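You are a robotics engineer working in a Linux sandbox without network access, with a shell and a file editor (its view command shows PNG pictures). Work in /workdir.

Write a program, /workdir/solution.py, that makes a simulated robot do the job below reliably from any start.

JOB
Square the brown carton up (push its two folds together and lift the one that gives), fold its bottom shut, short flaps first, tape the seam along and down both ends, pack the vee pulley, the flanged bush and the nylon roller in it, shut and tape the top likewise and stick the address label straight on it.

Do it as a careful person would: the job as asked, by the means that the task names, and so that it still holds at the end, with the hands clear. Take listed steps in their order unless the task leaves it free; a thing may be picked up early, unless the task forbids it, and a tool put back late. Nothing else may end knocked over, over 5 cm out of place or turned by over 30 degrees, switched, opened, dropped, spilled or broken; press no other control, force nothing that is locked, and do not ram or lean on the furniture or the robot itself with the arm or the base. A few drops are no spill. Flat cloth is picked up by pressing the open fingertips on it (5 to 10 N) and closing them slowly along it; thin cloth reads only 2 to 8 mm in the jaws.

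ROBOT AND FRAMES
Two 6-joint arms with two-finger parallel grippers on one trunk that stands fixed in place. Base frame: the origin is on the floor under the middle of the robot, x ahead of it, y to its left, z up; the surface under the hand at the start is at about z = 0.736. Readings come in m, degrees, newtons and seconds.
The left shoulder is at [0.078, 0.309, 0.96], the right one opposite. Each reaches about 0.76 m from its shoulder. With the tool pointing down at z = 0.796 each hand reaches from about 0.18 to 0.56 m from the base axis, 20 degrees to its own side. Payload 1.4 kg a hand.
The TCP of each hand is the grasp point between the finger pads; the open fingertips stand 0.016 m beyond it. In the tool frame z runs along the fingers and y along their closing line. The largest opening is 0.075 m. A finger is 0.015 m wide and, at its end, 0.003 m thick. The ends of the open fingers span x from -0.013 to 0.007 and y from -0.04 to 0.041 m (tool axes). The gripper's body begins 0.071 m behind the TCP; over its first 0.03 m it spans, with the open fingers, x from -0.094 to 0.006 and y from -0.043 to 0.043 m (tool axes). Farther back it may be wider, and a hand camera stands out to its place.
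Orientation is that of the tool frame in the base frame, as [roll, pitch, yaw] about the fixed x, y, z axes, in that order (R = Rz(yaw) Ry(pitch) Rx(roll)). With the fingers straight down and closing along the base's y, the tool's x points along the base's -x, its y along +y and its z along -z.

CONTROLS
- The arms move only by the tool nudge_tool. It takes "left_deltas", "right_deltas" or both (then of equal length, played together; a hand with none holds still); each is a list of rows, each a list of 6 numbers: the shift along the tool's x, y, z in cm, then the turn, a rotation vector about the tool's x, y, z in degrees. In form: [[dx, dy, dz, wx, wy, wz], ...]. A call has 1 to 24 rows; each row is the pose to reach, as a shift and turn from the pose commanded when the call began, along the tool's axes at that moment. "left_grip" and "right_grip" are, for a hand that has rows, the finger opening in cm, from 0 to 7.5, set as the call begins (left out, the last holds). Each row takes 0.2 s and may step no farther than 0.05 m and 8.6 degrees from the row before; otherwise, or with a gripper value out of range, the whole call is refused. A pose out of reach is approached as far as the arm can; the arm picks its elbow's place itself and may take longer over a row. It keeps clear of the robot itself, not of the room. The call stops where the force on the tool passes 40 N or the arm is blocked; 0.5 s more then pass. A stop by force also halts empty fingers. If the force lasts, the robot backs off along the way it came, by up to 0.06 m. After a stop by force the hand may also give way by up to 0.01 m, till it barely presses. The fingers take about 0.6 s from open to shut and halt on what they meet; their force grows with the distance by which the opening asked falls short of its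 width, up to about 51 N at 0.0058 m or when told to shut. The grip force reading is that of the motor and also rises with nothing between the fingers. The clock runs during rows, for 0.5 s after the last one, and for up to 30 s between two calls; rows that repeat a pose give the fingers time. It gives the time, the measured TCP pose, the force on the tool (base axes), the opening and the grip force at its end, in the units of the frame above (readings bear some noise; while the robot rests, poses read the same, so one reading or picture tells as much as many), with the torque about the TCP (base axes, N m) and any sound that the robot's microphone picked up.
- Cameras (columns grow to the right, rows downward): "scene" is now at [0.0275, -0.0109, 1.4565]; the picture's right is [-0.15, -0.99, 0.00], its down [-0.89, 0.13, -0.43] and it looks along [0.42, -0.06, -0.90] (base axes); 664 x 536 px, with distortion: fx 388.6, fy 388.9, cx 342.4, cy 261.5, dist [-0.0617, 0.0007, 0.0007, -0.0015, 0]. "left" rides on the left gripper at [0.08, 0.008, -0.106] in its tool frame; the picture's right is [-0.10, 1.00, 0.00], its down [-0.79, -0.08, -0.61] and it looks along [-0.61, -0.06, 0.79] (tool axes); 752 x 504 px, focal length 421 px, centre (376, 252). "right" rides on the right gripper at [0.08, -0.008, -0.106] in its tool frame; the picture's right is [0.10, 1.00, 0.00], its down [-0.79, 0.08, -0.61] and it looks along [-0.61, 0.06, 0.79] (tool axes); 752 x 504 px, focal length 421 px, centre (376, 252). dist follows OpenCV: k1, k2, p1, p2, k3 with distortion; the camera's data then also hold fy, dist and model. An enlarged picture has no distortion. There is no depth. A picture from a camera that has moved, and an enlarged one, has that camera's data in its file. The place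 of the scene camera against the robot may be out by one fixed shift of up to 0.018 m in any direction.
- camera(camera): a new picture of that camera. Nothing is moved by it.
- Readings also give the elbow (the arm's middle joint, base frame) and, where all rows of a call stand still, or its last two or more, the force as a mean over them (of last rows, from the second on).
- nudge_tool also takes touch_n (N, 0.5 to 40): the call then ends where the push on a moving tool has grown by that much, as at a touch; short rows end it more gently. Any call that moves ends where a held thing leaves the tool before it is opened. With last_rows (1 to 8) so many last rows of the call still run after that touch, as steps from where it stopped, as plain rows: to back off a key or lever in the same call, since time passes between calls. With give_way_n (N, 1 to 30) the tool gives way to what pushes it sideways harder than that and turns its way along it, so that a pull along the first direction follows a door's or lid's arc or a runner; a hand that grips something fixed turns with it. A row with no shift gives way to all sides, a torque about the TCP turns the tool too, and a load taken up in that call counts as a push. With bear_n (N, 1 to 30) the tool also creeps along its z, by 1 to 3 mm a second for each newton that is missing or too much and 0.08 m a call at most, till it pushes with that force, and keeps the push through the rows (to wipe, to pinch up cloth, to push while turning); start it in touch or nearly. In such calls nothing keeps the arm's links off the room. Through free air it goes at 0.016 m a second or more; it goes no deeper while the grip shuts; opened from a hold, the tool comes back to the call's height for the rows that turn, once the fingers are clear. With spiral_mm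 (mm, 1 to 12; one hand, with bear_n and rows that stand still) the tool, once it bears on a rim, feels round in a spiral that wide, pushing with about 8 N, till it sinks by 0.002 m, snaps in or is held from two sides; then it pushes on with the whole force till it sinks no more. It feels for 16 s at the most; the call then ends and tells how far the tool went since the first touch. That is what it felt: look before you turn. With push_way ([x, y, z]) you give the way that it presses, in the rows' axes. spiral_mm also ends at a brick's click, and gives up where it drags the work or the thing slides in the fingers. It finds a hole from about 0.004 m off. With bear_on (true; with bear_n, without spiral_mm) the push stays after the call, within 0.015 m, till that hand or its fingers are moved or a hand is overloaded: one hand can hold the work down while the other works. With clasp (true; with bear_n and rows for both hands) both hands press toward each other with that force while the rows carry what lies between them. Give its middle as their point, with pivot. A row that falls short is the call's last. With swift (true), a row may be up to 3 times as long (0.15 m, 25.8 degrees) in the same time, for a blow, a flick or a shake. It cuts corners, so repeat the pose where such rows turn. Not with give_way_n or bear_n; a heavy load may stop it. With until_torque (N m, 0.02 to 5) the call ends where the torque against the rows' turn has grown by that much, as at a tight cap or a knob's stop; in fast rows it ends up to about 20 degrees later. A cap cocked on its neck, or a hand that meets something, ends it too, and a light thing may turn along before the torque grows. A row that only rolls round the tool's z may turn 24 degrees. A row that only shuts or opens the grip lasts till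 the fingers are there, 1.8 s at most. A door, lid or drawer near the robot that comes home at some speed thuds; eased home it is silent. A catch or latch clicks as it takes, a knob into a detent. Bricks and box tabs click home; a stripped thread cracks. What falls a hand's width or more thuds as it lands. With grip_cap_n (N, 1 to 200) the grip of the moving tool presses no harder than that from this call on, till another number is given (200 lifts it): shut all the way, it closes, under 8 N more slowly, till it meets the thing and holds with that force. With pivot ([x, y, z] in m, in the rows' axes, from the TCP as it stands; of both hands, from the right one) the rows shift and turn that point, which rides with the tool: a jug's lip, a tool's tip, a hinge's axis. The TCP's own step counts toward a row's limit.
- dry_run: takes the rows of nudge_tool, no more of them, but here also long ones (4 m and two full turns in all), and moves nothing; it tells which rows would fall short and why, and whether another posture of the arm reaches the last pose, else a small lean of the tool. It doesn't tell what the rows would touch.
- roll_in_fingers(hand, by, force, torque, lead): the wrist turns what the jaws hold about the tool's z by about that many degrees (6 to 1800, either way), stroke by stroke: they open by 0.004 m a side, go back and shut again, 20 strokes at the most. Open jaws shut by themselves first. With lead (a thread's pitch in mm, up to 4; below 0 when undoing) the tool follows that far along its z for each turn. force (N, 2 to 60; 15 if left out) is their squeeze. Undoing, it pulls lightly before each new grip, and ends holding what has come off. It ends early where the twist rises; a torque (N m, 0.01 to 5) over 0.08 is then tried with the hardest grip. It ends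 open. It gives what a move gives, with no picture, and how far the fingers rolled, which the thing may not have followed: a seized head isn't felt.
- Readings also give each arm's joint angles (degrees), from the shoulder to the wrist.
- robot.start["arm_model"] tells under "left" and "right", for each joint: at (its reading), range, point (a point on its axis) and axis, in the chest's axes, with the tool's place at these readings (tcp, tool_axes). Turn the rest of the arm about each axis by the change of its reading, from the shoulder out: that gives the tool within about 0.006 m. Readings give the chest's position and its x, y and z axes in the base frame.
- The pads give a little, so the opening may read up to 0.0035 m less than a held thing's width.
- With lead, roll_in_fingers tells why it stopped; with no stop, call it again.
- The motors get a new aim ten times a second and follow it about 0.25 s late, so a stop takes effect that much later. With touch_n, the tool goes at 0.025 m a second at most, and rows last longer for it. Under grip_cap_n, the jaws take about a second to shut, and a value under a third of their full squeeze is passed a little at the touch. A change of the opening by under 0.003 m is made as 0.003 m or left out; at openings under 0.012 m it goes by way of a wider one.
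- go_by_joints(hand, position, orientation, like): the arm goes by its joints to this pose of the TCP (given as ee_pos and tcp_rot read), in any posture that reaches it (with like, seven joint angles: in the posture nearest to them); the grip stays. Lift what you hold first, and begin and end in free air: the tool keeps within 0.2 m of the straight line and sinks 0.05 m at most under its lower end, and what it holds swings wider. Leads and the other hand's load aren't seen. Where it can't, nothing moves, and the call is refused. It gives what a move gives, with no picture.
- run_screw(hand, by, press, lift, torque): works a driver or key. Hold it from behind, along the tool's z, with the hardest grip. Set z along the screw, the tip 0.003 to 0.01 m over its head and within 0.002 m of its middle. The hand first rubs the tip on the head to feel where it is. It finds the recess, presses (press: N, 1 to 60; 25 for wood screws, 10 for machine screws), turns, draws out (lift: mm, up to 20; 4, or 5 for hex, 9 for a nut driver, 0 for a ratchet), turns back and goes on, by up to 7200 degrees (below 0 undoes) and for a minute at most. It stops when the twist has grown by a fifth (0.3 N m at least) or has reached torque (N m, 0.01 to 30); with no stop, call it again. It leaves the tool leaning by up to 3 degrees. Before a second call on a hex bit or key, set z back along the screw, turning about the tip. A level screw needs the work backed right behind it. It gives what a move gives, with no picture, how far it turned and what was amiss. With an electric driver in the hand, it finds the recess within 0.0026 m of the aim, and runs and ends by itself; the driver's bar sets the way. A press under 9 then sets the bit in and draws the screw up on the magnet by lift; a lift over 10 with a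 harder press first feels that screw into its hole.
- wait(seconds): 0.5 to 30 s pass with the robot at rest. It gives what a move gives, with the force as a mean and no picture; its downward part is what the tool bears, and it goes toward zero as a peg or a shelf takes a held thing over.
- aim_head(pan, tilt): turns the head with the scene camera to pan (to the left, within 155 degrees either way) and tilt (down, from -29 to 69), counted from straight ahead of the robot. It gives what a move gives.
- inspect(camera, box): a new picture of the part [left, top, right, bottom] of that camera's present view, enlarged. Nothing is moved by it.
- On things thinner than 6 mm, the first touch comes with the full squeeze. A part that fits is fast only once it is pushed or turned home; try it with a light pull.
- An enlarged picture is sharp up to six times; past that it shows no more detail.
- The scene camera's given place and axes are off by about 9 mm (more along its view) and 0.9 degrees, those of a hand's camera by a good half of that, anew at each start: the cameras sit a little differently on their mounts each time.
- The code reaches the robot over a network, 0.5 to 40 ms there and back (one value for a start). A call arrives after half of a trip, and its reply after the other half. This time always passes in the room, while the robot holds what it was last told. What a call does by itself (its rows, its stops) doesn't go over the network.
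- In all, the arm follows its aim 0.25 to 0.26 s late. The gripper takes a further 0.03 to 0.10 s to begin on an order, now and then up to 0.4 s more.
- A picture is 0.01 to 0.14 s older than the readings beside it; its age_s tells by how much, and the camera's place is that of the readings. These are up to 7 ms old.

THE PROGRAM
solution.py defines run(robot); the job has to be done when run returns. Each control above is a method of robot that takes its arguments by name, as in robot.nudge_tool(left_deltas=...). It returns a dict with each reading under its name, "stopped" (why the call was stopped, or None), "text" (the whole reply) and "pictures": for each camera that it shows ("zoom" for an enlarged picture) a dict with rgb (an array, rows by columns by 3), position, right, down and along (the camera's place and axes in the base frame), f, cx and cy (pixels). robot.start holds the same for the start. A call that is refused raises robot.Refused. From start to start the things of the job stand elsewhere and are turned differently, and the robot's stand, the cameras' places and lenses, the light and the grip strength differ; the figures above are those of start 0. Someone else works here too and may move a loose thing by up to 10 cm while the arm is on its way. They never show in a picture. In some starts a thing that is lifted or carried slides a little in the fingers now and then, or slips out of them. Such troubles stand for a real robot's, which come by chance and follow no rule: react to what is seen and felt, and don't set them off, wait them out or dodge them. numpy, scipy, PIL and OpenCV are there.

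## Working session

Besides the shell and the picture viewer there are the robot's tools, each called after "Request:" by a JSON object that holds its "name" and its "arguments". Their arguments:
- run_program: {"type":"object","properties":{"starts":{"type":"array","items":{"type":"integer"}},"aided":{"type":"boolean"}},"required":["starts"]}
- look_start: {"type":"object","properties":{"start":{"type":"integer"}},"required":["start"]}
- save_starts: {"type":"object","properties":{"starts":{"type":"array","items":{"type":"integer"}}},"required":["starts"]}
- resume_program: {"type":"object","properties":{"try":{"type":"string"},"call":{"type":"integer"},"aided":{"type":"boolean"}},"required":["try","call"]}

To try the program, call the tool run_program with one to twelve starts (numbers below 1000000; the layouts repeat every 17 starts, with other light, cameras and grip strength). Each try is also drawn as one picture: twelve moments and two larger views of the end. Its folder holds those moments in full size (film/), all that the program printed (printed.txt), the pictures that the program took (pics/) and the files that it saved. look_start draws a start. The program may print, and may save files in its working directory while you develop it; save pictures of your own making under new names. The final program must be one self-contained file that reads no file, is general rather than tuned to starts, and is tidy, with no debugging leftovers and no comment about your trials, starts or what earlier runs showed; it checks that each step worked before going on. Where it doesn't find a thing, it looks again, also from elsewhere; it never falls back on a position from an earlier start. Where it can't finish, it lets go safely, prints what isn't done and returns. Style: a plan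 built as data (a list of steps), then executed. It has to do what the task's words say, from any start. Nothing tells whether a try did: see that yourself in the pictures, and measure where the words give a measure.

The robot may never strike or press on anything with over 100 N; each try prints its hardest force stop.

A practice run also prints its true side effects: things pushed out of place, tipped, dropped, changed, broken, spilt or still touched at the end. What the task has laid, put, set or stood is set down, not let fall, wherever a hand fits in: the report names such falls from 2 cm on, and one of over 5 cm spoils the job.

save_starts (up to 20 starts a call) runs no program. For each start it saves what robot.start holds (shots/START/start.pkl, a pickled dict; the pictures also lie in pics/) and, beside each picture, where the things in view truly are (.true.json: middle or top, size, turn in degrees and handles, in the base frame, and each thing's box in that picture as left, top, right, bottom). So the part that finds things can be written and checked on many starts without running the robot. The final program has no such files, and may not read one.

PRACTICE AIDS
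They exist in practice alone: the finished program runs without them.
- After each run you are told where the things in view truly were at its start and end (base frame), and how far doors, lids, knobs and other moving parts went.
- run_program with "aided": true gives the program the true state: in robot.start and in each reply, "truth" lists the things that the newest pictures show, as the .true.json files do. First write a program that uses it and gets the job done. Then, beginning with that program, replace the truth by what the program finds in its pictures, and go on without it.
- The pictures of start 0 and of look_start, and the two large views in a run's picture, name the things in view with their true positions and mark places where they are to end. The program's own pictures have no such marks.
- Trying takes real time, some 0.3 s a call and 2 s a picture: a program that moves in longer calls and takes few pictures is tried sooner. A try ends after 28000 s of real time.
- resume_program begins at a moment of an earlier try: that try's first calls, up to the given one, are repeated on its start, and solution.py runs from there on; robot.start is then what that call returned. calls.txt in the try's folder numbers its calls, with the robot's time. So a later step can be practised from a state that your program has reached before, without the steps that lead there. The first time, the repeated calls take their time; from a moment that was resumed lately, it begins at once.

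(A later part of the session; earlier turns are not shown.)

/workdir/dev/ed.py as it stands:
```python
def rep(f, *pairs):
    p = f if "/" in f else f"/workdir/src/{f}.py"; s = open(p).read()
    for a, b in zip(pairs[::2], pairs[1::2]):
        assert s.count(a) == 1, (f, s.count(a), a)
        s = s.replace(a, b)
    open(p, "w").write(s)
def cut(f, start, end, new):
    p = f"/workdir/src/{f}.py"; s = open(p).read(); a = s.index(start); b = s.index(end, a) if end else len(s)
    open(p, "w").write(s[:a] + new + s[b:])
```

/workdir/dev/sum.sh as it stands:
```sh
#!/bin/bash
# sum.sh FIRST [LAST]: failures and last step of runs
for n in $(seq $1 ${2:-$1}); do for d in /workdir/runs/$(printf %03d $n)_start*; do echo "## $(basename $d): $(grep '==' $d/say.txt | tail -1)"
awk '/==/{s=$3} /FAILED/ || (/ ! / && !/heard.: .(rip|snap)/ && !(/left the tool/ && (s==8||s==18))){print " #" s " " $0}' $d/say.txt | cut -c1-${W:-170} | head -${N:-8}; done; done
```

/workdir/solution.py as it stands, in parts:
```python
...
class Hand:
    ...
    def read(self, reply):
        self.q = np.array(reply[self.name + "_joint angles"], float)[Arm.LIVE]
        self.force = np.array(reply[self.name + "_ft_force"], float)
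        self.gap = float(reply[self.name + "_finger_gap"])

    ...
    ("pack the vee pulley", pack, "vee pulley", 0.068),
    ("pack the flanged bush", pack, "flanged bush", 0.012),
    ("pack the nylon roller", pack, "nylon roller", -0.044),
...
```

```bash
cd /workdir && cp final_v1.py solution.py; sed -n '/== 3 /,/== 4 /p' runs/099_start100/say.txt | cut -c1-150; echo; sed -n '/== 3 /,/== 4 /p' runs/097_start38/say.txt | cut -c1-150; python - <<'E'
import cv2,numpy as np
ims=[cv2.resize(cv2.imread(f'/workdir/runs/098_start100/pics/{n}_zoom.png'),(400,323),interpolation=cv2.INTER_AREA) for n in (176,195,204,223,225,245,252,271)]
cv2.imwrite('/workdir/my/a.png',np.vstack([np.hstack(ims[:4]),np.hstack(ims[4:])]))
E
```

```text
134 == 3 push the carton's folds together and lift one t=186
136 see carton a=0.97 s=0.99 [ 0.52  -0.234  0.757] az=-58 nz=90 th=2 [0 0 0 0] err [-16  -1   5] -0.7 th 0 fl [0 0 0 0]
138 see carton a=0.97 s=0.99 [ 0.52  -0.234  0.757] az=-58 nz=90 th=2 [0 0 0 0] err [-16  -1   5] -0.7 th 0 fl [0 0 0 0]
145 see carton a=0.98 s=0.99 [ 0.432 -0.225  0.757] az=-72 nz=90 th=2 [0 0 0 0] err [-16   1   5] -1.0 th 0 fl [0 0 0 0]
151 see carton a=0.97 s=0.99 [ 0.424 -0.223  0.757] az=-75 nz=90 th=2 [0 0 0 0] err [-16   1   5] -0.7 th 0 fl [0 0 0 0]
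153 touch [0 4]
159 seated [ 2 -1] 369
160 14 N [5 6] [ 0.444 -0.218  0.757] az=-73 nz=91 th=5 [0 0 0 0] gaps 0 0 lag [66 45 -9] [-63  19  -1]
161 24 N [ 9 -3] [ 0.457 -0.224  0.753] az=-72 nz=90 th=2 [0 0 0 0] gaps 0 0 lag [96 92 -2] [-106   29    3]
162 60 326 [ 0.441 -0.195  0.812] az=-74 nz=90 th=55 [0 0 0 0] gaps 0 0 lag [ 4 -2  7] [-19   4  -1]
168 see carton a=0.96 s=0.99 [ 0.431 -0.22   0.778] az=-75 nz=90 th=18 [0 0 0 0] err [-17   2   6] -0.8 th 1 fl [0 0 0 0]
168 == 4 bend the carton open t=257

134 == 3 push the carton's folds together and lift one t=190
136 see carton a=1.00 s=0.99 [ 0.503 -0.232  0.747] az=-71 nz=90 th=2 [0 0 0 0] err [10 11 -2] 1.3 th 0 fl [0 0 0 0]
138 see carton a=1.00 s=0.99 [ 0.503 -0.232  0.747] az=-71 nz=90 th=2 [0 0 0 0] err [10 11 -2] 1.3 th 0 fl [0 0 0 0]
145 see carton a=1.00 s=0.99 [ 0.449 -0.263  0.747] az=-82 nz=90 th=2 [0 0 0 0] err [ 9 10 -2] 1.6 th 0 fl [0 0 0 0]
151 see carton a=0.99 s=0.99 [ 0.443 -0.261  0.747] az=-85 nz=90 th=2 [0 0 0 0] err [ 9 11 -2] 1.5 th 0 fl [0 0 0 0]
153 touch [2 3]
159 seated [9 9] 321
160 14 N [36 31] [ 0.435 -0.301  0.749] az=-88 nz=90 th=2 [0 0 0 0] gaps 0 0 lag [2 2 1] [ 2  1 -2]
161 24 N [72 37] [ 0.435 -0.301  0.749] az=-88 nz=90 th=2 [0 0 0 0] gaps 0 0 lag [ 2  8 -1] [ 1 -2 -1]
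162 60 298 [ 0.435 -0.301  0.749] az=-88 nz=90 th=2 [0 0 0 0] gaps 0 0 lag [-6 -4 -2] [ 1  3 -1]
169 see carton a=0.99 s=0.99 [ 0.444 -0.291  0.748] az=-86 nz=90 th=3 [0 0 0 0] err [10 10 -1] 1.7 th 1 fl [0 0 0 0]
171 see carton a=1.00 s=0.99 [ 0.445 -0.291  0.747] az=-86 nz=90 th=2 [0 0 0 0] err [10 10 -2] 1.9 th 0 fl [0 0 0 0]
177 see carton a=0.99 s=0.99 [ 0.439 -0.264  0.747] az=-88 nz=90 th=2 [0 0 0 0] err [ 9 10 -2] 2.0 th 0 fl [0 0 0 0]
179 touch [2 2]
185 seated [6 3] 323
186 14 N [29 27] [ 0.431 -0.31   0.749] az=-90 nz=90 th=2 [0 0 0 0] gaps 0 0 lag [ 2  5 -3] [ 0 -1 -1]
187 24 N [63 32] [ 0.431 -0.31   0.749] az=-90 nz=90 th=2 [0 0 0 0] gaps 0 0 lag [ 4 10 -2] [ 1 -1 -1]
188 60 294 [ 0.431 -0.31   0.749] az=-90 nz=90 th=2 [0 0 0 0] gaps 0 0 lag [-7 -7  2] [1 4 0]
194 see carton a=0.98 s=0.99 [ 0.441 -0.3    0.748] az=-89 nz=90 th=3 [0 0 0 0] err [10 11  0] 1.3 th 1 fl [0 0 0 0]
196 see carton a=0.99 s=0.99 [ 0.441 -0.3    0.747] az=-89 nz=90 th=2 [0 0 0 0] err [11 10 -2] 1.4 th 0 fl [0 0 0 0]
203 see carton a=0.99 s=0.99 [ 0.439 -0.264  0.747] az=-88 nz=90 th=2 [0 0 0 0] err [ 9 11 -2] 1.9 th 0 fl [0 0 0 0]
205 touch [2 2]
211 seated [2 1] 363
212 14 N [ 4 14] [ 0.433 -0.273  0.754] az=-89 nz=90 th=6 [0 0 0 0] gaps 0 0 lag [61 29  7] [-61  18   1]
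213 24 N [6 6] [ 0.445 -0.278  0.751] az=-89 nz=91 th=3 [ 1  0  0 -1] gaps 0 0 lag [96 65 20] [-101   28    6]
214 60 325 [ 0.439 -0.246  0.808] az=-90 nz=90 th=55 [ 1  0  0 -1] gaps 0 0 lag [ 5 -6  7] [-19   5   5]
221 see carton a=0.99 s=0.98 [ 0.447 -0.263  0.769] az=-89 nz=90 th=19 [0 0 0 0] err [10 11 -1] 1.6 th 0 fl [-1 -1  0  1]
221 == 4 bend the carton open t=374
```

View /workdir/my/a.png

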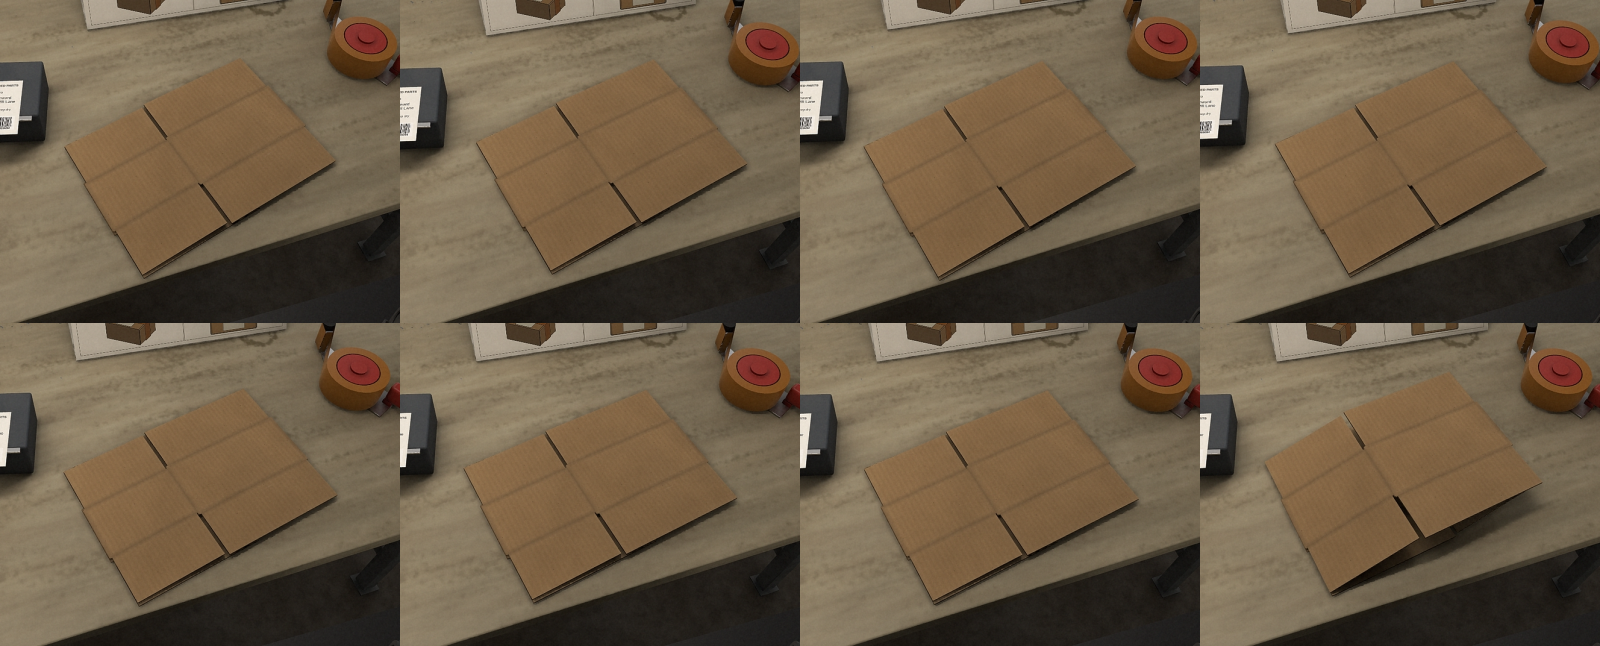

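```bash
cd /workdir && for d in runs/09[5-7]_start*; do echo -n "$(basename $d): "; sed -n '/== 15 /,/== 18 /p' $d/say.txt | grep -E "tilt" | awk 'NR%2==0' | sed -E 's/^[0-9]+ [a-z]+ ([a-z]+) \[[^]]*\]/\1/' | tr '\n' '|'; echo; done
```

```text
095_start22: pulley tilt 0 [ 67  -4 -28]|bush tilt 5 [ 11  -2 -29]|roller tilt 0 [-45  -3 -26]|
095_start26: pulley tilt 0 [ 72  -3 -28]|bush tilt 5 [ 12  -5 -29]|roller tilt 0 [-42  -5 -27]|
095_start27: pulley tilt 0 [ 69  -2 -28]|bush tilt 5 [ 13  -4 -29]|roller tilt 0 [-44  -5 -27]|
095_start28: pulley tilt 0 [ 72  -3 -28]|bush tilt 0 [  1  -2 -31]|roller tilt 2 [-43   2 -25]|
095_start29: pulley tilt 2 [ 69  -3 -27]|bush tilt 0 [-232  135  -35]|bush tilt 7 [ 12  -4 -28]|roller tilt 2 [-41  -5 -24]|
095_start32: pulley tilt 0 [ 68  -5 -28]|bush tilt 0 [  8   1 -31]|roller tilt 0 [-43  -6 -26]|
096_start30: pulley tilt 0 [ 68  -3 -28]|bush tilt 5 [ 10  -2 -29]|roller tilt 0 [-43  -2 -26]|
096_start31: pulley tilt 0 [ 71  -6 -28]|bush tilt 0 [  8  -5 -31]|roller tilt 0 [-45  -4 -26]|
096_start33: pulley tilt 0 [ 72  -2 -28]|bush tilt 0 [  1  -6 -31]|roller tilt 0 [-45  -6 -26]|
096_start34: pulley tilt 0 [ 70  -5 -28]|bush tilt 5 [ 12  -5 -29]|roller tilt 0 [-43  -6 -26]|
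096_start35: pulley tilt 0 [ 74  -1 -29]|bush tilt 5 [ 13  -5 -29]|roller tilt 0 [-41  -6 -27]|
096_start36: pulley tilt 1 [ 68  -3 -28]|bush tilt 5 [ 10  -2 -29]|roller tilt 1 [-45  -2 -26]|
097_start37: pulley tilt 0 [ 70  -1 -29]|bush tilt 5 [ 13  -4 -29]|roller tilt 0 [-43  -3 -27]|
097_start38: pulley tilt 1 [ 69  -2 -28]|bush tilt 0 [  8  -6 -30]|roller tilt 0 [-43  -5 -26]|
097_start39: pulley tilt 0 [ 67  -3 -28]|bush tilt 5 [ 15  -1 -29]|roller tilt 0 [-45  -5 -26]|
097_start40: pulley tilt 0 [ 69  -2 -29]|bush tilt 5 [ 15  -5 -29]|roller tilt 0 [-43  -6 -27]|
097_start41: pulley tilt 0 [ 66  -1 -28]|bush tilt 5 [ 10  -3 -29]|roller tilt 0 [-42  -5 -26]|
097_start42: pulley tilt 0 [ 70  -4 -28]|bush tilt 0 [  6  -4 -31]|roller tilt 0 [-47  -3 -27]|
```

```bash
cd /workdir && ls runs | tail -3 && python - <<'E'
exec(open('dev/ed.py').read())
rep("plan", '"flanged bush", 0.012)', '"flanged bush", 0.008)')
E
python dev/build.py && grep -n '"flanged bush", 0' solution.py
```

```text
098_start104
098_start105
099_start100
2399:    ("pack the flanged bush", pack, "flanged bush", 0.008),
```

Request:
{"name": "run_program", "arguments": {"starts": [43,44,45,46,47,48], "aided": true}}

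```text
start 43: the program ran to its end; ended at 1272 s after 632 calls; force stops 0; side effects: none; picture: runs/100_start43/film.png
truly, at the start (base frame, m): brown carton middle [0.456, -0.157, 0.737], turned -87.0 degrees; vee pulley middle [0.459, 0.02, 0.749], turned -88.0 degrees; brown carton inside top [0.414, -0.159, 0.814], turned -87.0 degrees; flanged bush middle [0.425, 0.202, 0.75], turned 24.0 degrees; nylon roller middle [0.511, 0.093, 0.751], turned -66.0 degrees; address label middle [0.669, 0.163, 0.81], turned -121.0 degrees; brown carton left bottom flap middle [0.372, -0.131, 0.744], turned to 0.0 degrees (shut 90.0, open 0.0); brown carton front bottom flap middle [0.37, -0.162, 0.737], turned to 0.0 degrees (shut 90.0, open 0.0); brown carton left wall middle [0.454, -0.127, 0.744], turned to 2.0 degrees (shut 90.0, open 0.0); brown carton back bottom flap middle [0.378, -0.311, 0.746], turned to 0.0 degrees (shut 90.0, open 0.0); brown carton back wall middle [0.465, -0.306, 0.746], turned to 178.0 degrees (shut 90.0, open 0.0); brown carton left top flap middle [0.536, -0.122, 0.744], turned to 0.0 degrees (shut 90.0, open 0.0); brown carton front top flap middle [0.542, -0.152, 0.737], turned to 0.0 degrees (shut 90.0, open 0.0); label feeder middle [0.697, 0.146, 0.773], turned -121.0 degrees; brown carton back top flap middle [0.551, -0.301, 0.746], turned to 0.0 degrees (shut 90.0, open 0.0); top nut middle [0.504, 0.527, 0.742], turned 89.0 degrees
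truly, at the end (base frame, m): brown carton middle [0.433, -0.09, 0.785], turned 143.0 degrees; nylon roller middle [0.441, -0.006, 0.759], turned -78.0 degrees; address label middle [0.496, 0.001, 0.835], turned -127.0 degrees; die spring middle [0.608, 0.485, 0.76], turned -91.0 degrees
truly, parts that move: brown carton left bottom flap turns from 90 (shut) to 0 (open) degrees: 0 at the start, -4.2 to 158.9 on the way, 89.7 at the end; brown carton front bottom flap turns from 90 (shut) to 0 (open) degrees: 0 at the start, -0.3 to 90.5 on the way, 90 at the end; brown carton left wall turns from 90 (shut) to 0 (open) degrees: 2 at the start, 2 to 135 on the way, 87.6 at the end; brown carton back bottom flap turns from 90 (shut) to 0 (open) degrees: 0 at the start, -18.7 to 90.4 on the way, 90 at the end; brown carton back wall turns from 90 (shut) to 0 (open) degrees: 178 at the start, 45 to 178 on the way, 92.4 at the end; brown carton left top flap turns from 90 (shut) to 0 (open) degrees: 0 at the start, -1.8 to 139.8 on the way, 90 at the end; brown carton front top flap turns from 90 (shut) to 0 (open) degrees: 0 at the start, -0.5 to 90.3 on the way, 90.2 at the end; brown carton back top flap turns from 90 (shut) to 0 (open) degrees: 0 at the start, 0 to 90.3 on the way, 90.3 at the end
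The carton is packed, taped and labelled.

start 44: the program ran to its end; ended at 1311 s after 657 calls; force stops 0; side effects: none; picture: runs/100_start44/film.png
truly, at the start (base frame, m): brown carton middle [0.444, -0.143, 0.74], turned -64.0 degrees; vee pulley middle [0.631, -0.001, 0.752], turned 40.0 degrees; brown carton inside top [0.406, -0.161, 0.817], turned -64.0 degrees; flanged bush middle [0.31, 0.046, 0.753], turned 29.0 degrees; nylon roller middle [0.485, 0.077, 0.754], turned -112.0 degrees; address label middle [0.642, 0.157, 0.813], turned -117.0 degrees; brown carton left bottom flap middle [0.356, -0.151, 0.747], turned to 0.0 degrees (shut 90.0, open 0.0); brown carton front bottom flap middle [0.366, -0.18, 0.74], turned to 0.0 degrees (shut 90.0, open 0.0); brown carton left wall middle [0.431, -0.115, 0.747], turned to 2.0 degrees (shut 90.0, open 0.0); brown carton back bottom flap middle [0.431, -0.315, 0.749], turned to 0.0 degrees (shut 90.0, open 0.0); brown carton back wall middle [0.509, -0.277, 0.749], turned to 178.0 degrees (shut 90.0, open 0.0); top nut middle [0.416, 0.556, 0.745], turned 91.0 degrees; brown carton left top flap middle [0.505, -0.079, 0.747], turned to 0.0 degrees (shut 90.0, open 0.0); brown carton front top flap middle [0.521, -0.105, 0.74], turned to 0.0 degrees (shut 90.0, open 0.0); brown carton back top flap middle [0.587, -0.24, 0.749], turned to 0.0 degrees (shut 90.0, open 0.0); die spring middle [0.522, 0.518, 0.763], turned -89.0 degrees
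truly, at the end (base frame, m): brown carton middle [0.405, -0.122, 0.788], turned 140.0 degrees; nylon roller middle [0.415, -0.036, 0.761], turned -83.0 degrees; address label middle [0.473, -0.036, 0.838], turned -130.0 degrees; die spring middle [0.522, 0.518, 0.763], turned -89.0 degrees; red tape gun middle [0.505, -0.521, 0.767], turned -4.0 degrees; headed punch middle [0.611, 0.586, 0.776], turned -89.0 degrees; punch block middle [0.61, 0.611, 0.752], turned -89.0 degrees
truly, parts that move: brown carton left bottom flap turns from 90 (shut) to 0 (open) degrees: 0 at the start, -5.2 to 158.3 on the way, 89.7 at the end; brown carton front bottom flap turns from 90 (shut) to 0 (open) degrees: 0 at the start, -0.1 to 90.5 on the way, 90 at the end; brown carton left wall turns from 90 (shut) to 0 (open) degrees: 2 at the start, 2 to 135 on the way, 87.5 at the end; brown carton back bottom flap turns from 90 (shut) to 0 (open) degrees: 0 at the start, -19.5 to 90.5 on the way, 90 at the end; brown carton back wall turns from 90 (shut) to 0 (open) degrees: 178 at the start, 45 to 178 on the way, 92.5 at the end; brown carton left top flap turns from 90 (shut) to 0 (open) degrees: 0 at the start, -1.6 to 139.8 on the way, 90 at the end; brown carton front top flap turns from 90 (shut) to 0 (open) degrees: 0 at the start, -1.3 to 90.3 on the way, 90.2 at the end; brown carton back top flap turns from 90 (shut) to 0 (open) degrees: 0 at the start, -2.6 to 90.3 on the way, 90.3 at the end
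The carton is packed, taped and labelled.

start 45: the program ran to its end; ended at 1391 s after 689 calls; force stops 0; side effects: none; picture: runs/100_start45/film.png
truly, at the start (base frame, m): vee pulley middle [0.486, -0.038, 0.75], turned -84.0 degrees; brown carton inside top [0.399, -0.192, 0.815], turned -104.0 degrees; flanged bush middle [0.332, 0.125, 0.751], turned -149.0 degrees; nylon roller middle [0.411, 0.012, 0.752], turned 162.0 degrees; address label middle [0.593, 0.066, 0.811], turned -96.0 degrees; brown carton back bottom flap middle [0.321, -0.327, 0.747], turned to 0.0 degrees (shut 90.0, open 0.0); brown carton front bottom flap middle [0.356, -0.182, 0.738], turned to 0.0 degrees (shut 90.0, open 0.0); brown carton left bottom flap middle [0.367, -0.153, 0.744], turned to 0.0 degrees (shut 90.0, open 0.0); brown carton back wall middle [0.405, -0.348, 0.747], turned to 178.0 degrees (shut 90.0, open 0.0); brown carton left wall middle [0.448, -0.173, 0.744], turned to 2.0 degrees (shut 90.0, open 0.0); top nut middle [0.418, 0.46, 0.743], turned 90.0 degrees; brown carton back top flap middle [0.489, -0.368, 0.747], turned to 0.0 degrees (shut 90.0, open 0.0); brown carton front top flap middle [0.524, -0.222, 0.738], turned to 0.0 degrees (shut 90.0, open 0.0); brown carton left top flap middle [0.528, -0.192, 0.744], turned to 0.0 degrees (shut 90.0, open 0.0); die spring middle [0.523, 0.42, 0.761], turned -90.0 degrees; strip guide middle [0.393, 0.615, 0.742], turned -84.0 degrees
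truly, at the end (base frame, m): brown carton middle [0.377, -0.163, 0.786], turned 137.0 degrees; nylon roller middle [0.396, -0.075, 0.76], turned 162.0 degrees; address label middle [0.456, -0.079, 0.837], turned -133.0 degrees; die spring middle [0.523, 0.42, 0.761], turned -90.0 degrees; red tape gun middle [0.479, -0.57, 0.765], turned 5.0 degrees; headed punch middle [0.613, 0.485, 0.774], turned -90.0 degrees; punch block middle [0.613, 0.51, 0.75], turned -90.0 degrees
truly, parts that move: brown carton back bottom flap turns from 90 (shut) to 0 (open) degrees: 0 at the start, -18.7 to 90.4 on the way, 90 at the end; brown carton front bottom flap turns from 90 (shut) to 0 (open) degrees: 0 at the start, -0.7 to 90.5 on the way, 90 at the end; brown carton left bottom flap turns from 90 (shut) to 0 (open) degrees: 0 at the start, -4.9 to 157.6 on the way, 89.7 at the end; brown carton back wall turns from 90 (shut) to 0 (open) degrees: 178 at the start, 45 to 178 on the way, 92.5 at the end; brown carton left wall turns from 90 (shut) to 0 (open) degrees: 2 at the start, 2 to 135 on the way, 87.5 at the end; brown carton back top flap turns from 90 (shut) to 0 (open) degrees: 0 at the start, -1.4 to 89 on the way, 88.9 at the end; brown carton front top flap turns from 90 (shut) to 0 (open) degrees: 0 at the start, -1.1 to 90.3 on the way, 90.2 at the end; brown carton left top flap turns from 90 (shut) to 0 (open) degrees: 0 at the start, -1.5 to 142.8 on the way, 89.9 at the end
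The carton is packed, taped and labelled.

start 46: the program ran to its end; ended at 1388 s after 684 calls; force stops 0; side effects: none; picture: runs/100_start46/film.png
truly, at the start (base frame, m): brown carton middle [0.472, -0.193, 0.737], turned -87.0 degrees; vee pulley middle [0.498, 0.153, 0.749], turned -44.0 degrees; brown carton inside top [0.43, -0.195, 0.813], turned -87.0 degrees; flanged bush middle [0.332, 0.113, 0.75], turned -139.0 degrees; nylon roller middle [0.595, -0.037, 0.751], turned 109.0 degrees; address label middle [0.587, 0.068, 0.81], turned -87.0 degrees; brown carton left bottom flap middle [0.388, -0.167, 0.743], turned to 0.0 degrees (shut 90.0, open 0.0); brown carton front bottom flap middle [0.386, -0.198, 0.737], turned to 0.0 degrees (shut 90.0, open 0.0); top nut middle [0.394, 0.479, 0.742], turned 93.0 degrees; brown carton back bottom flap middle [0.394, -0.347, 0.746], turned to 0.0 degrees (shut 90.0, open 0.0); brown carton left wall middle [0.471, -0.163, 0.743], turned to 2.0 degrees (shut 90.0, open 0.0); brown carton back wall middle [0.48, -0.343, 0.746], turned to 178.0 degrees (shut 90.0, open 0.0); die spring middle [0.5, 0.444, 0.76], turned -87.0 degrees; strip guide middle [0.361, 0.632, 0.74], turned -81.0 degrees; brown carton left top flap middle [0.553, -0.159, 0.743], turned to 0.0 degrees (shut 90.0, open 0.0); brown carton front top flap middle [0.558, -0.189, 0.737], turned to 0.0 degrees (shut 90.0, open 0.0)
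truly, at the end (base frame, m): brown carton middle [0.372, -0.194, 0.785], turned 139.0 degrees; nylon roller middle [0.384, -0.111, 0.758], turned 90.0 degrees; address label middle [0.444, -0.106, 0.835], turned -131.0 degrees; red tape gun middle [0.525, -0.602, 0.764], turned 12.0 degrees; brown carton front top flap middle [0.397, -0.166, 0.833], turned to 90.2 degrees (shut 90.0, open 0.0)
truly, parts that move: brown carton left bottom flap turns from 90 (shut) to 0 (open) degrees: 0 at the start, -4.9 to 158.5 on the way, 89.7 at the end; brown carton front bottom flap turns from 90 (shut) to 0 (open) degrees: 0 at the start, -0.5 to 90.5 on the way, 90 at the end; brown carton back bottom flap turns from 90 (shut) to 0 (open) degrees: 0 at the start, -19.4 to 90.5 on the way, 90 at the end; brown carton left wall turns from 90 (shut) to 0 (open) degrees: 2 at the start, 2 to 135 on the way, 87.5 at the end; brown carton back wall turns from 90 (shut) to 0 (open) degrees: 178 at the start, 45 to 178 on the way, 92.5 at the end; brown carton left top flap turns from 90 (shut) to 0 (open) degrees: 0 at the start, -1 to 139.8 on the way, 89.9 at the end; brown carton front top flap turns from 90 (shut) to 0 (open) degrees: 0 at the start, -1.1 to 90.3 on the way, 90.2 at the end; brown carton back top flap turns from 90 (shut) to 0 (open) degrees: 0 at the start, -1.4 to 89.5 on the way, 89.5 at the end
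The carton is packed, taped and labelled.

start 47: the program ran to its end; ended at 1340 s after 673 calls; force stops 0; side effects: none; picture: runs/100_start47/film.png
truly, at the start (base frame, m): brown carton middle [0.385, -0.176, 0.74], turned -78.0 degrees; vee pulley middle [0.522, 0.014, 0.752], turned -162.0 degrees; brown carton inside top [0.344, -0.185, 0.816], turned -78.0 degrees; flanged bush middle [0.355, 0.097, 0.753], turned 72.0 degrees; nylon roller middle [0.602, 0.048, 0.754], turned -131.0 degrees; address label middle [0.466, 0.186, 0.813], turned -70.0 degrees; brown carton front bottom flap middle [0.301, -0.194, 0.74], turned to 0.0 degrees (shut 90.0, open 0.0); brown carton left bottom flap middle [0.298, -0.164, 0.746], turned to 0.0 degrees (shut 90.0, open 0.0); brown carton back bottom flap middle [0.333, -0.341, 0.749], turned to 0.0 degrees (shut 90.0, open 0.0); brown carton left wall middle [0.379, -0.146, 0.746], turned to 2.0 degrees (shut 90.0, open 0.0); brown carton back wall middle [0.418, -0.322, 0.749], turned to 178.0 degrees (shut 90.0, open 0.0); brown carton left top flap middle [0.459, -0.129, 0.746], turned to 0.0 degrees (shut 90.0, open 0.0); brown carton front top flap middle [0.47, -0.157, 0.74], turned to 0.0 degrees (shut 90.0, open 0.0); brown carton back top flap middle [0.502, -0.304, 0.749], turned to 0.0 degrees (shut 90.0, open 0.0); label feeder middle [0.497, 0.198, 0.775], turned -70.0 degrees
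truly, at the end (base frame, m): brown carton middle [0.4, -0.138, 0.788], turned 136.0 degrees; vee pulley middle [0.501, -0.133, 0.759], turned -169.0 degrees; nylon roller middle [0.418, -0.054, 0.761], turned -125.0 degrees; address label middle [0.474, -0.056, 0.838], turned -134.0 degrees; label feeder middle [0.497, 0.197, 0.775], turned -70.0 degrees; red tape gun middle [0.512, -0.579, 0.767], turned 16.0 degrees
truly, parts that move: brown carton front bottom flap turns from 90 (shut) to 0 (open) degrees: 0 at the start, -0.6 to 90.5 on the way, 90 at the end; brown carton left bottom flap turns from 90 (shut) to 0 (open) degrees: 0 at the start, -4.4 to 158.1 on the way, 89.7 at the end; brown carton back bottom flap turns from 90 (shut) to 0 (open) degrees: 0 at the start, -22.2 to 90.5 on the way, 90 at the end; brown carton left wall turns from 90 (shut) to 0 (open) degrees: 2 at the start, 2 to 135 on the way, 87.5 at the end; brown carton back wall turns from 90 (shut) to 0 (open) degrees: 178 at the start, 45 to 178 on the way, 92.5 at the end; brown carton left top flap turns from 90 (shut) to 0 (open) degrees: 0 at the start, -1.2 to 139.8 on the way, 89.9 at the end; brown carton front top flap turns from 90 (shut) to 0 (open) degrees: 0 at the start, -2.6 to 90.3 on the way, 90.2 at the end; brown carton back top flap turns from 90 (shut) to 0 (open) degrees: 0 at the start, -1.9 to 90 on the way, 90 at the end
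The carton is packed, taped and labelled.

start 48: the program ran to its end; ended at 1308 s after 655 calls; force stops 0; side effects: none; picture: runs/100_start48/film.png
truly, at the start (base frame, m): brown carton middle [0.435, -0.176, 0.733], turned -84.0 degrees; vee pulley middle [0.313, 0.13, 0.745], turned -100.0 degrees; brown carton inside top [0.393, -0.18, 0.809], turned -84.0 degrees; flanged bush middle [0.455, 0.051, 0.746], turned 112.0 degrees; nylon roller middle [0.555, -0.031, 0.747], turned 145.0 degrees; address label middle [0.487, 0.188, 0.806], turned -100.0 degrees; brown carton left bottom flap middle [0.349, -0.154, 0.739], turned to 0.0 degrees (shut 90.0, open 0.0); brown carton front bottom flap middle [0.349, -0.185, 0.733], turned to 0.0 degrees (shut 90.0, open 0.0); brown carton left wall middle [0.431, -0.146, 0.739], turned to 2.0 degrees (shut 90.0, open 0.0); brown carton back bottom flap middle [0.365, -0.334, 0.742], turned to 0.0 degrees (shut 90.0, open 0.0); brown carton left top flap middle [0.513, -0.137, 0.739], turned to 0.0 degrees (shut 90.0, open 0.0); brown carton back wall middle [0.45, -0.325, 0.742], turned to 178.0 degrees (shut 90.0, open 0.0); brown carton front top flap middle [0.52, -0.166, 0.733], turned to 0.0 degrees (shut 90.0, open 0.0); label feeder middle [0.519, 0.182, 0.768], turned -100.0 degrees; brown carton back top flap middle [0.536, -0.315, 0.742], turned to 0.0 degrees (shut 90.0, open 0.0)
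truly, at the end (base frame, m): brown carton middle [0.404, -0.126, 0.781], turned 140.0 degrees; nylon roller middle [0.412, -0.039, 0.754], turned 119.0 degrees; address label middle [0.47, -0.037, 0.831], turned -130.0 degrees; label feeder middle [0.519, 0.182, 0.768], turned -100.0 degrees
truly, parts that move: brown carton left bottom flap turns from 90 (shut) to 0 (open) degrees: 0 at the start, -4.6 to 157.8 on the way, 89.7 at the end; brown carton front bottom flap turns from 90 (shut) to 0 (open) degrees: 0 at the start, -0.1 to 90.5 on the way, 90 at the end; brown carton left wall turns from 90 (shut) to 0 (open) degrees: 2 at the start, 2 to 135 on the way, 87.5 at the end; brown carton back bottom flap turns from 90 (shut) to 0 (open) degrees: 0 at the start, -16.4 to 90.5 on the way, 90 at the end; brown carton left top flap turns from 90 (shut) to 0 (open) degrees: 0 at the start, -1.2 to 139.8 on the way, 90 at the end; brown carton back wall turns from 90 (shut) to 0 (open) degrees: 178 at the start, 45 to 178 on the way, 92.5 at the end; brown carton front top flap turns from 90 (shut) to 0 (open) degrees: 0 at the start, -0.6 to 90.3 on the way, 90.2 at the end; brown carton back top flap turns from 90 (shut) to 0 (open) degrees: 0 at the start, -2.4 to 90.3 on the way, 90.3 at the end
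The carton is packed, taped and labelled.
```

```bash
cd /workdir && N=8 W=150 dev/sum.sh 100; for d in runs/100_start*; do echo -n "$(basename $d): "; sed -n '/== 15 /,/== 18 /p' $d/say.txt | grep -E "tilt" | awk 'NR%2==0' | sed -E 's/^[0-9]+ [a-z]+ ([a-z]+) \[[^]]*\]/\1/' | tr '\n' '|'; sed -n '/== 3 /,/== 4 /p' $d/say.txt | grep -c touch; done; python dev/build.py final && cp solution.py final_v2.py && diff final_v1.py final_v2.py
```

```text
## 100_start43: 630 == 25 end t=1269
 #5 177 ! nudge_tool stopped=None {'right hand out of reach, approached as far as the arm can': "row 1 (row 1: the arm can't take that pose from this 
## 100_start44: 655 == 25 end t=1308
## 100_start45: 687 == 25 end t=1388
## 100_start46: 682 == 25 end t=1385
## 100_start47: 671 == 25 end t=1337
## 100_start48: 653 == 25 end t=1305
100_start43: pulley tilt 0 [ 68  -3 -28]|bush tilt 0 [  3  -4 -31]|roller tilt 2 [-41  -3 -25]|1
100_start44: pulley tilt 0 [ 69  -2 -28]|bush tilt 5 [  8  -5 -29]|roller tilt 0 [-45  -5 -26]|1
100_start45: pulley tilt 0 [ 74   0 -29]|bush tilt 0 [  1  -5 -31]|roller tilt 2 [-44   0 -26]|1
100_start46: pulley tilt 0 [ 68  -4 -29]|bush tilt 0 [  7  -6 -31]|roller tilt 0 [-42  -6 -27]|1
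100_start47: pulley tilt 0 [ 72  -3 -29]|bush tilt 0 [  4   0 -31]|roller tilt 0 [-43  -3 -27]|1
100_start48: pulley tilt 0 [ 69  -2 -28]|bush tilt 5 [ 10  -4 -29]|roller tilt 0 [-46  -4 -27]|1
2354c2354
<     ("pack the flanged bush", pack, "flanged bush", 0.012),
---
>     ("pack the flanged bush", pack, "flanged bush", 0.008),
```

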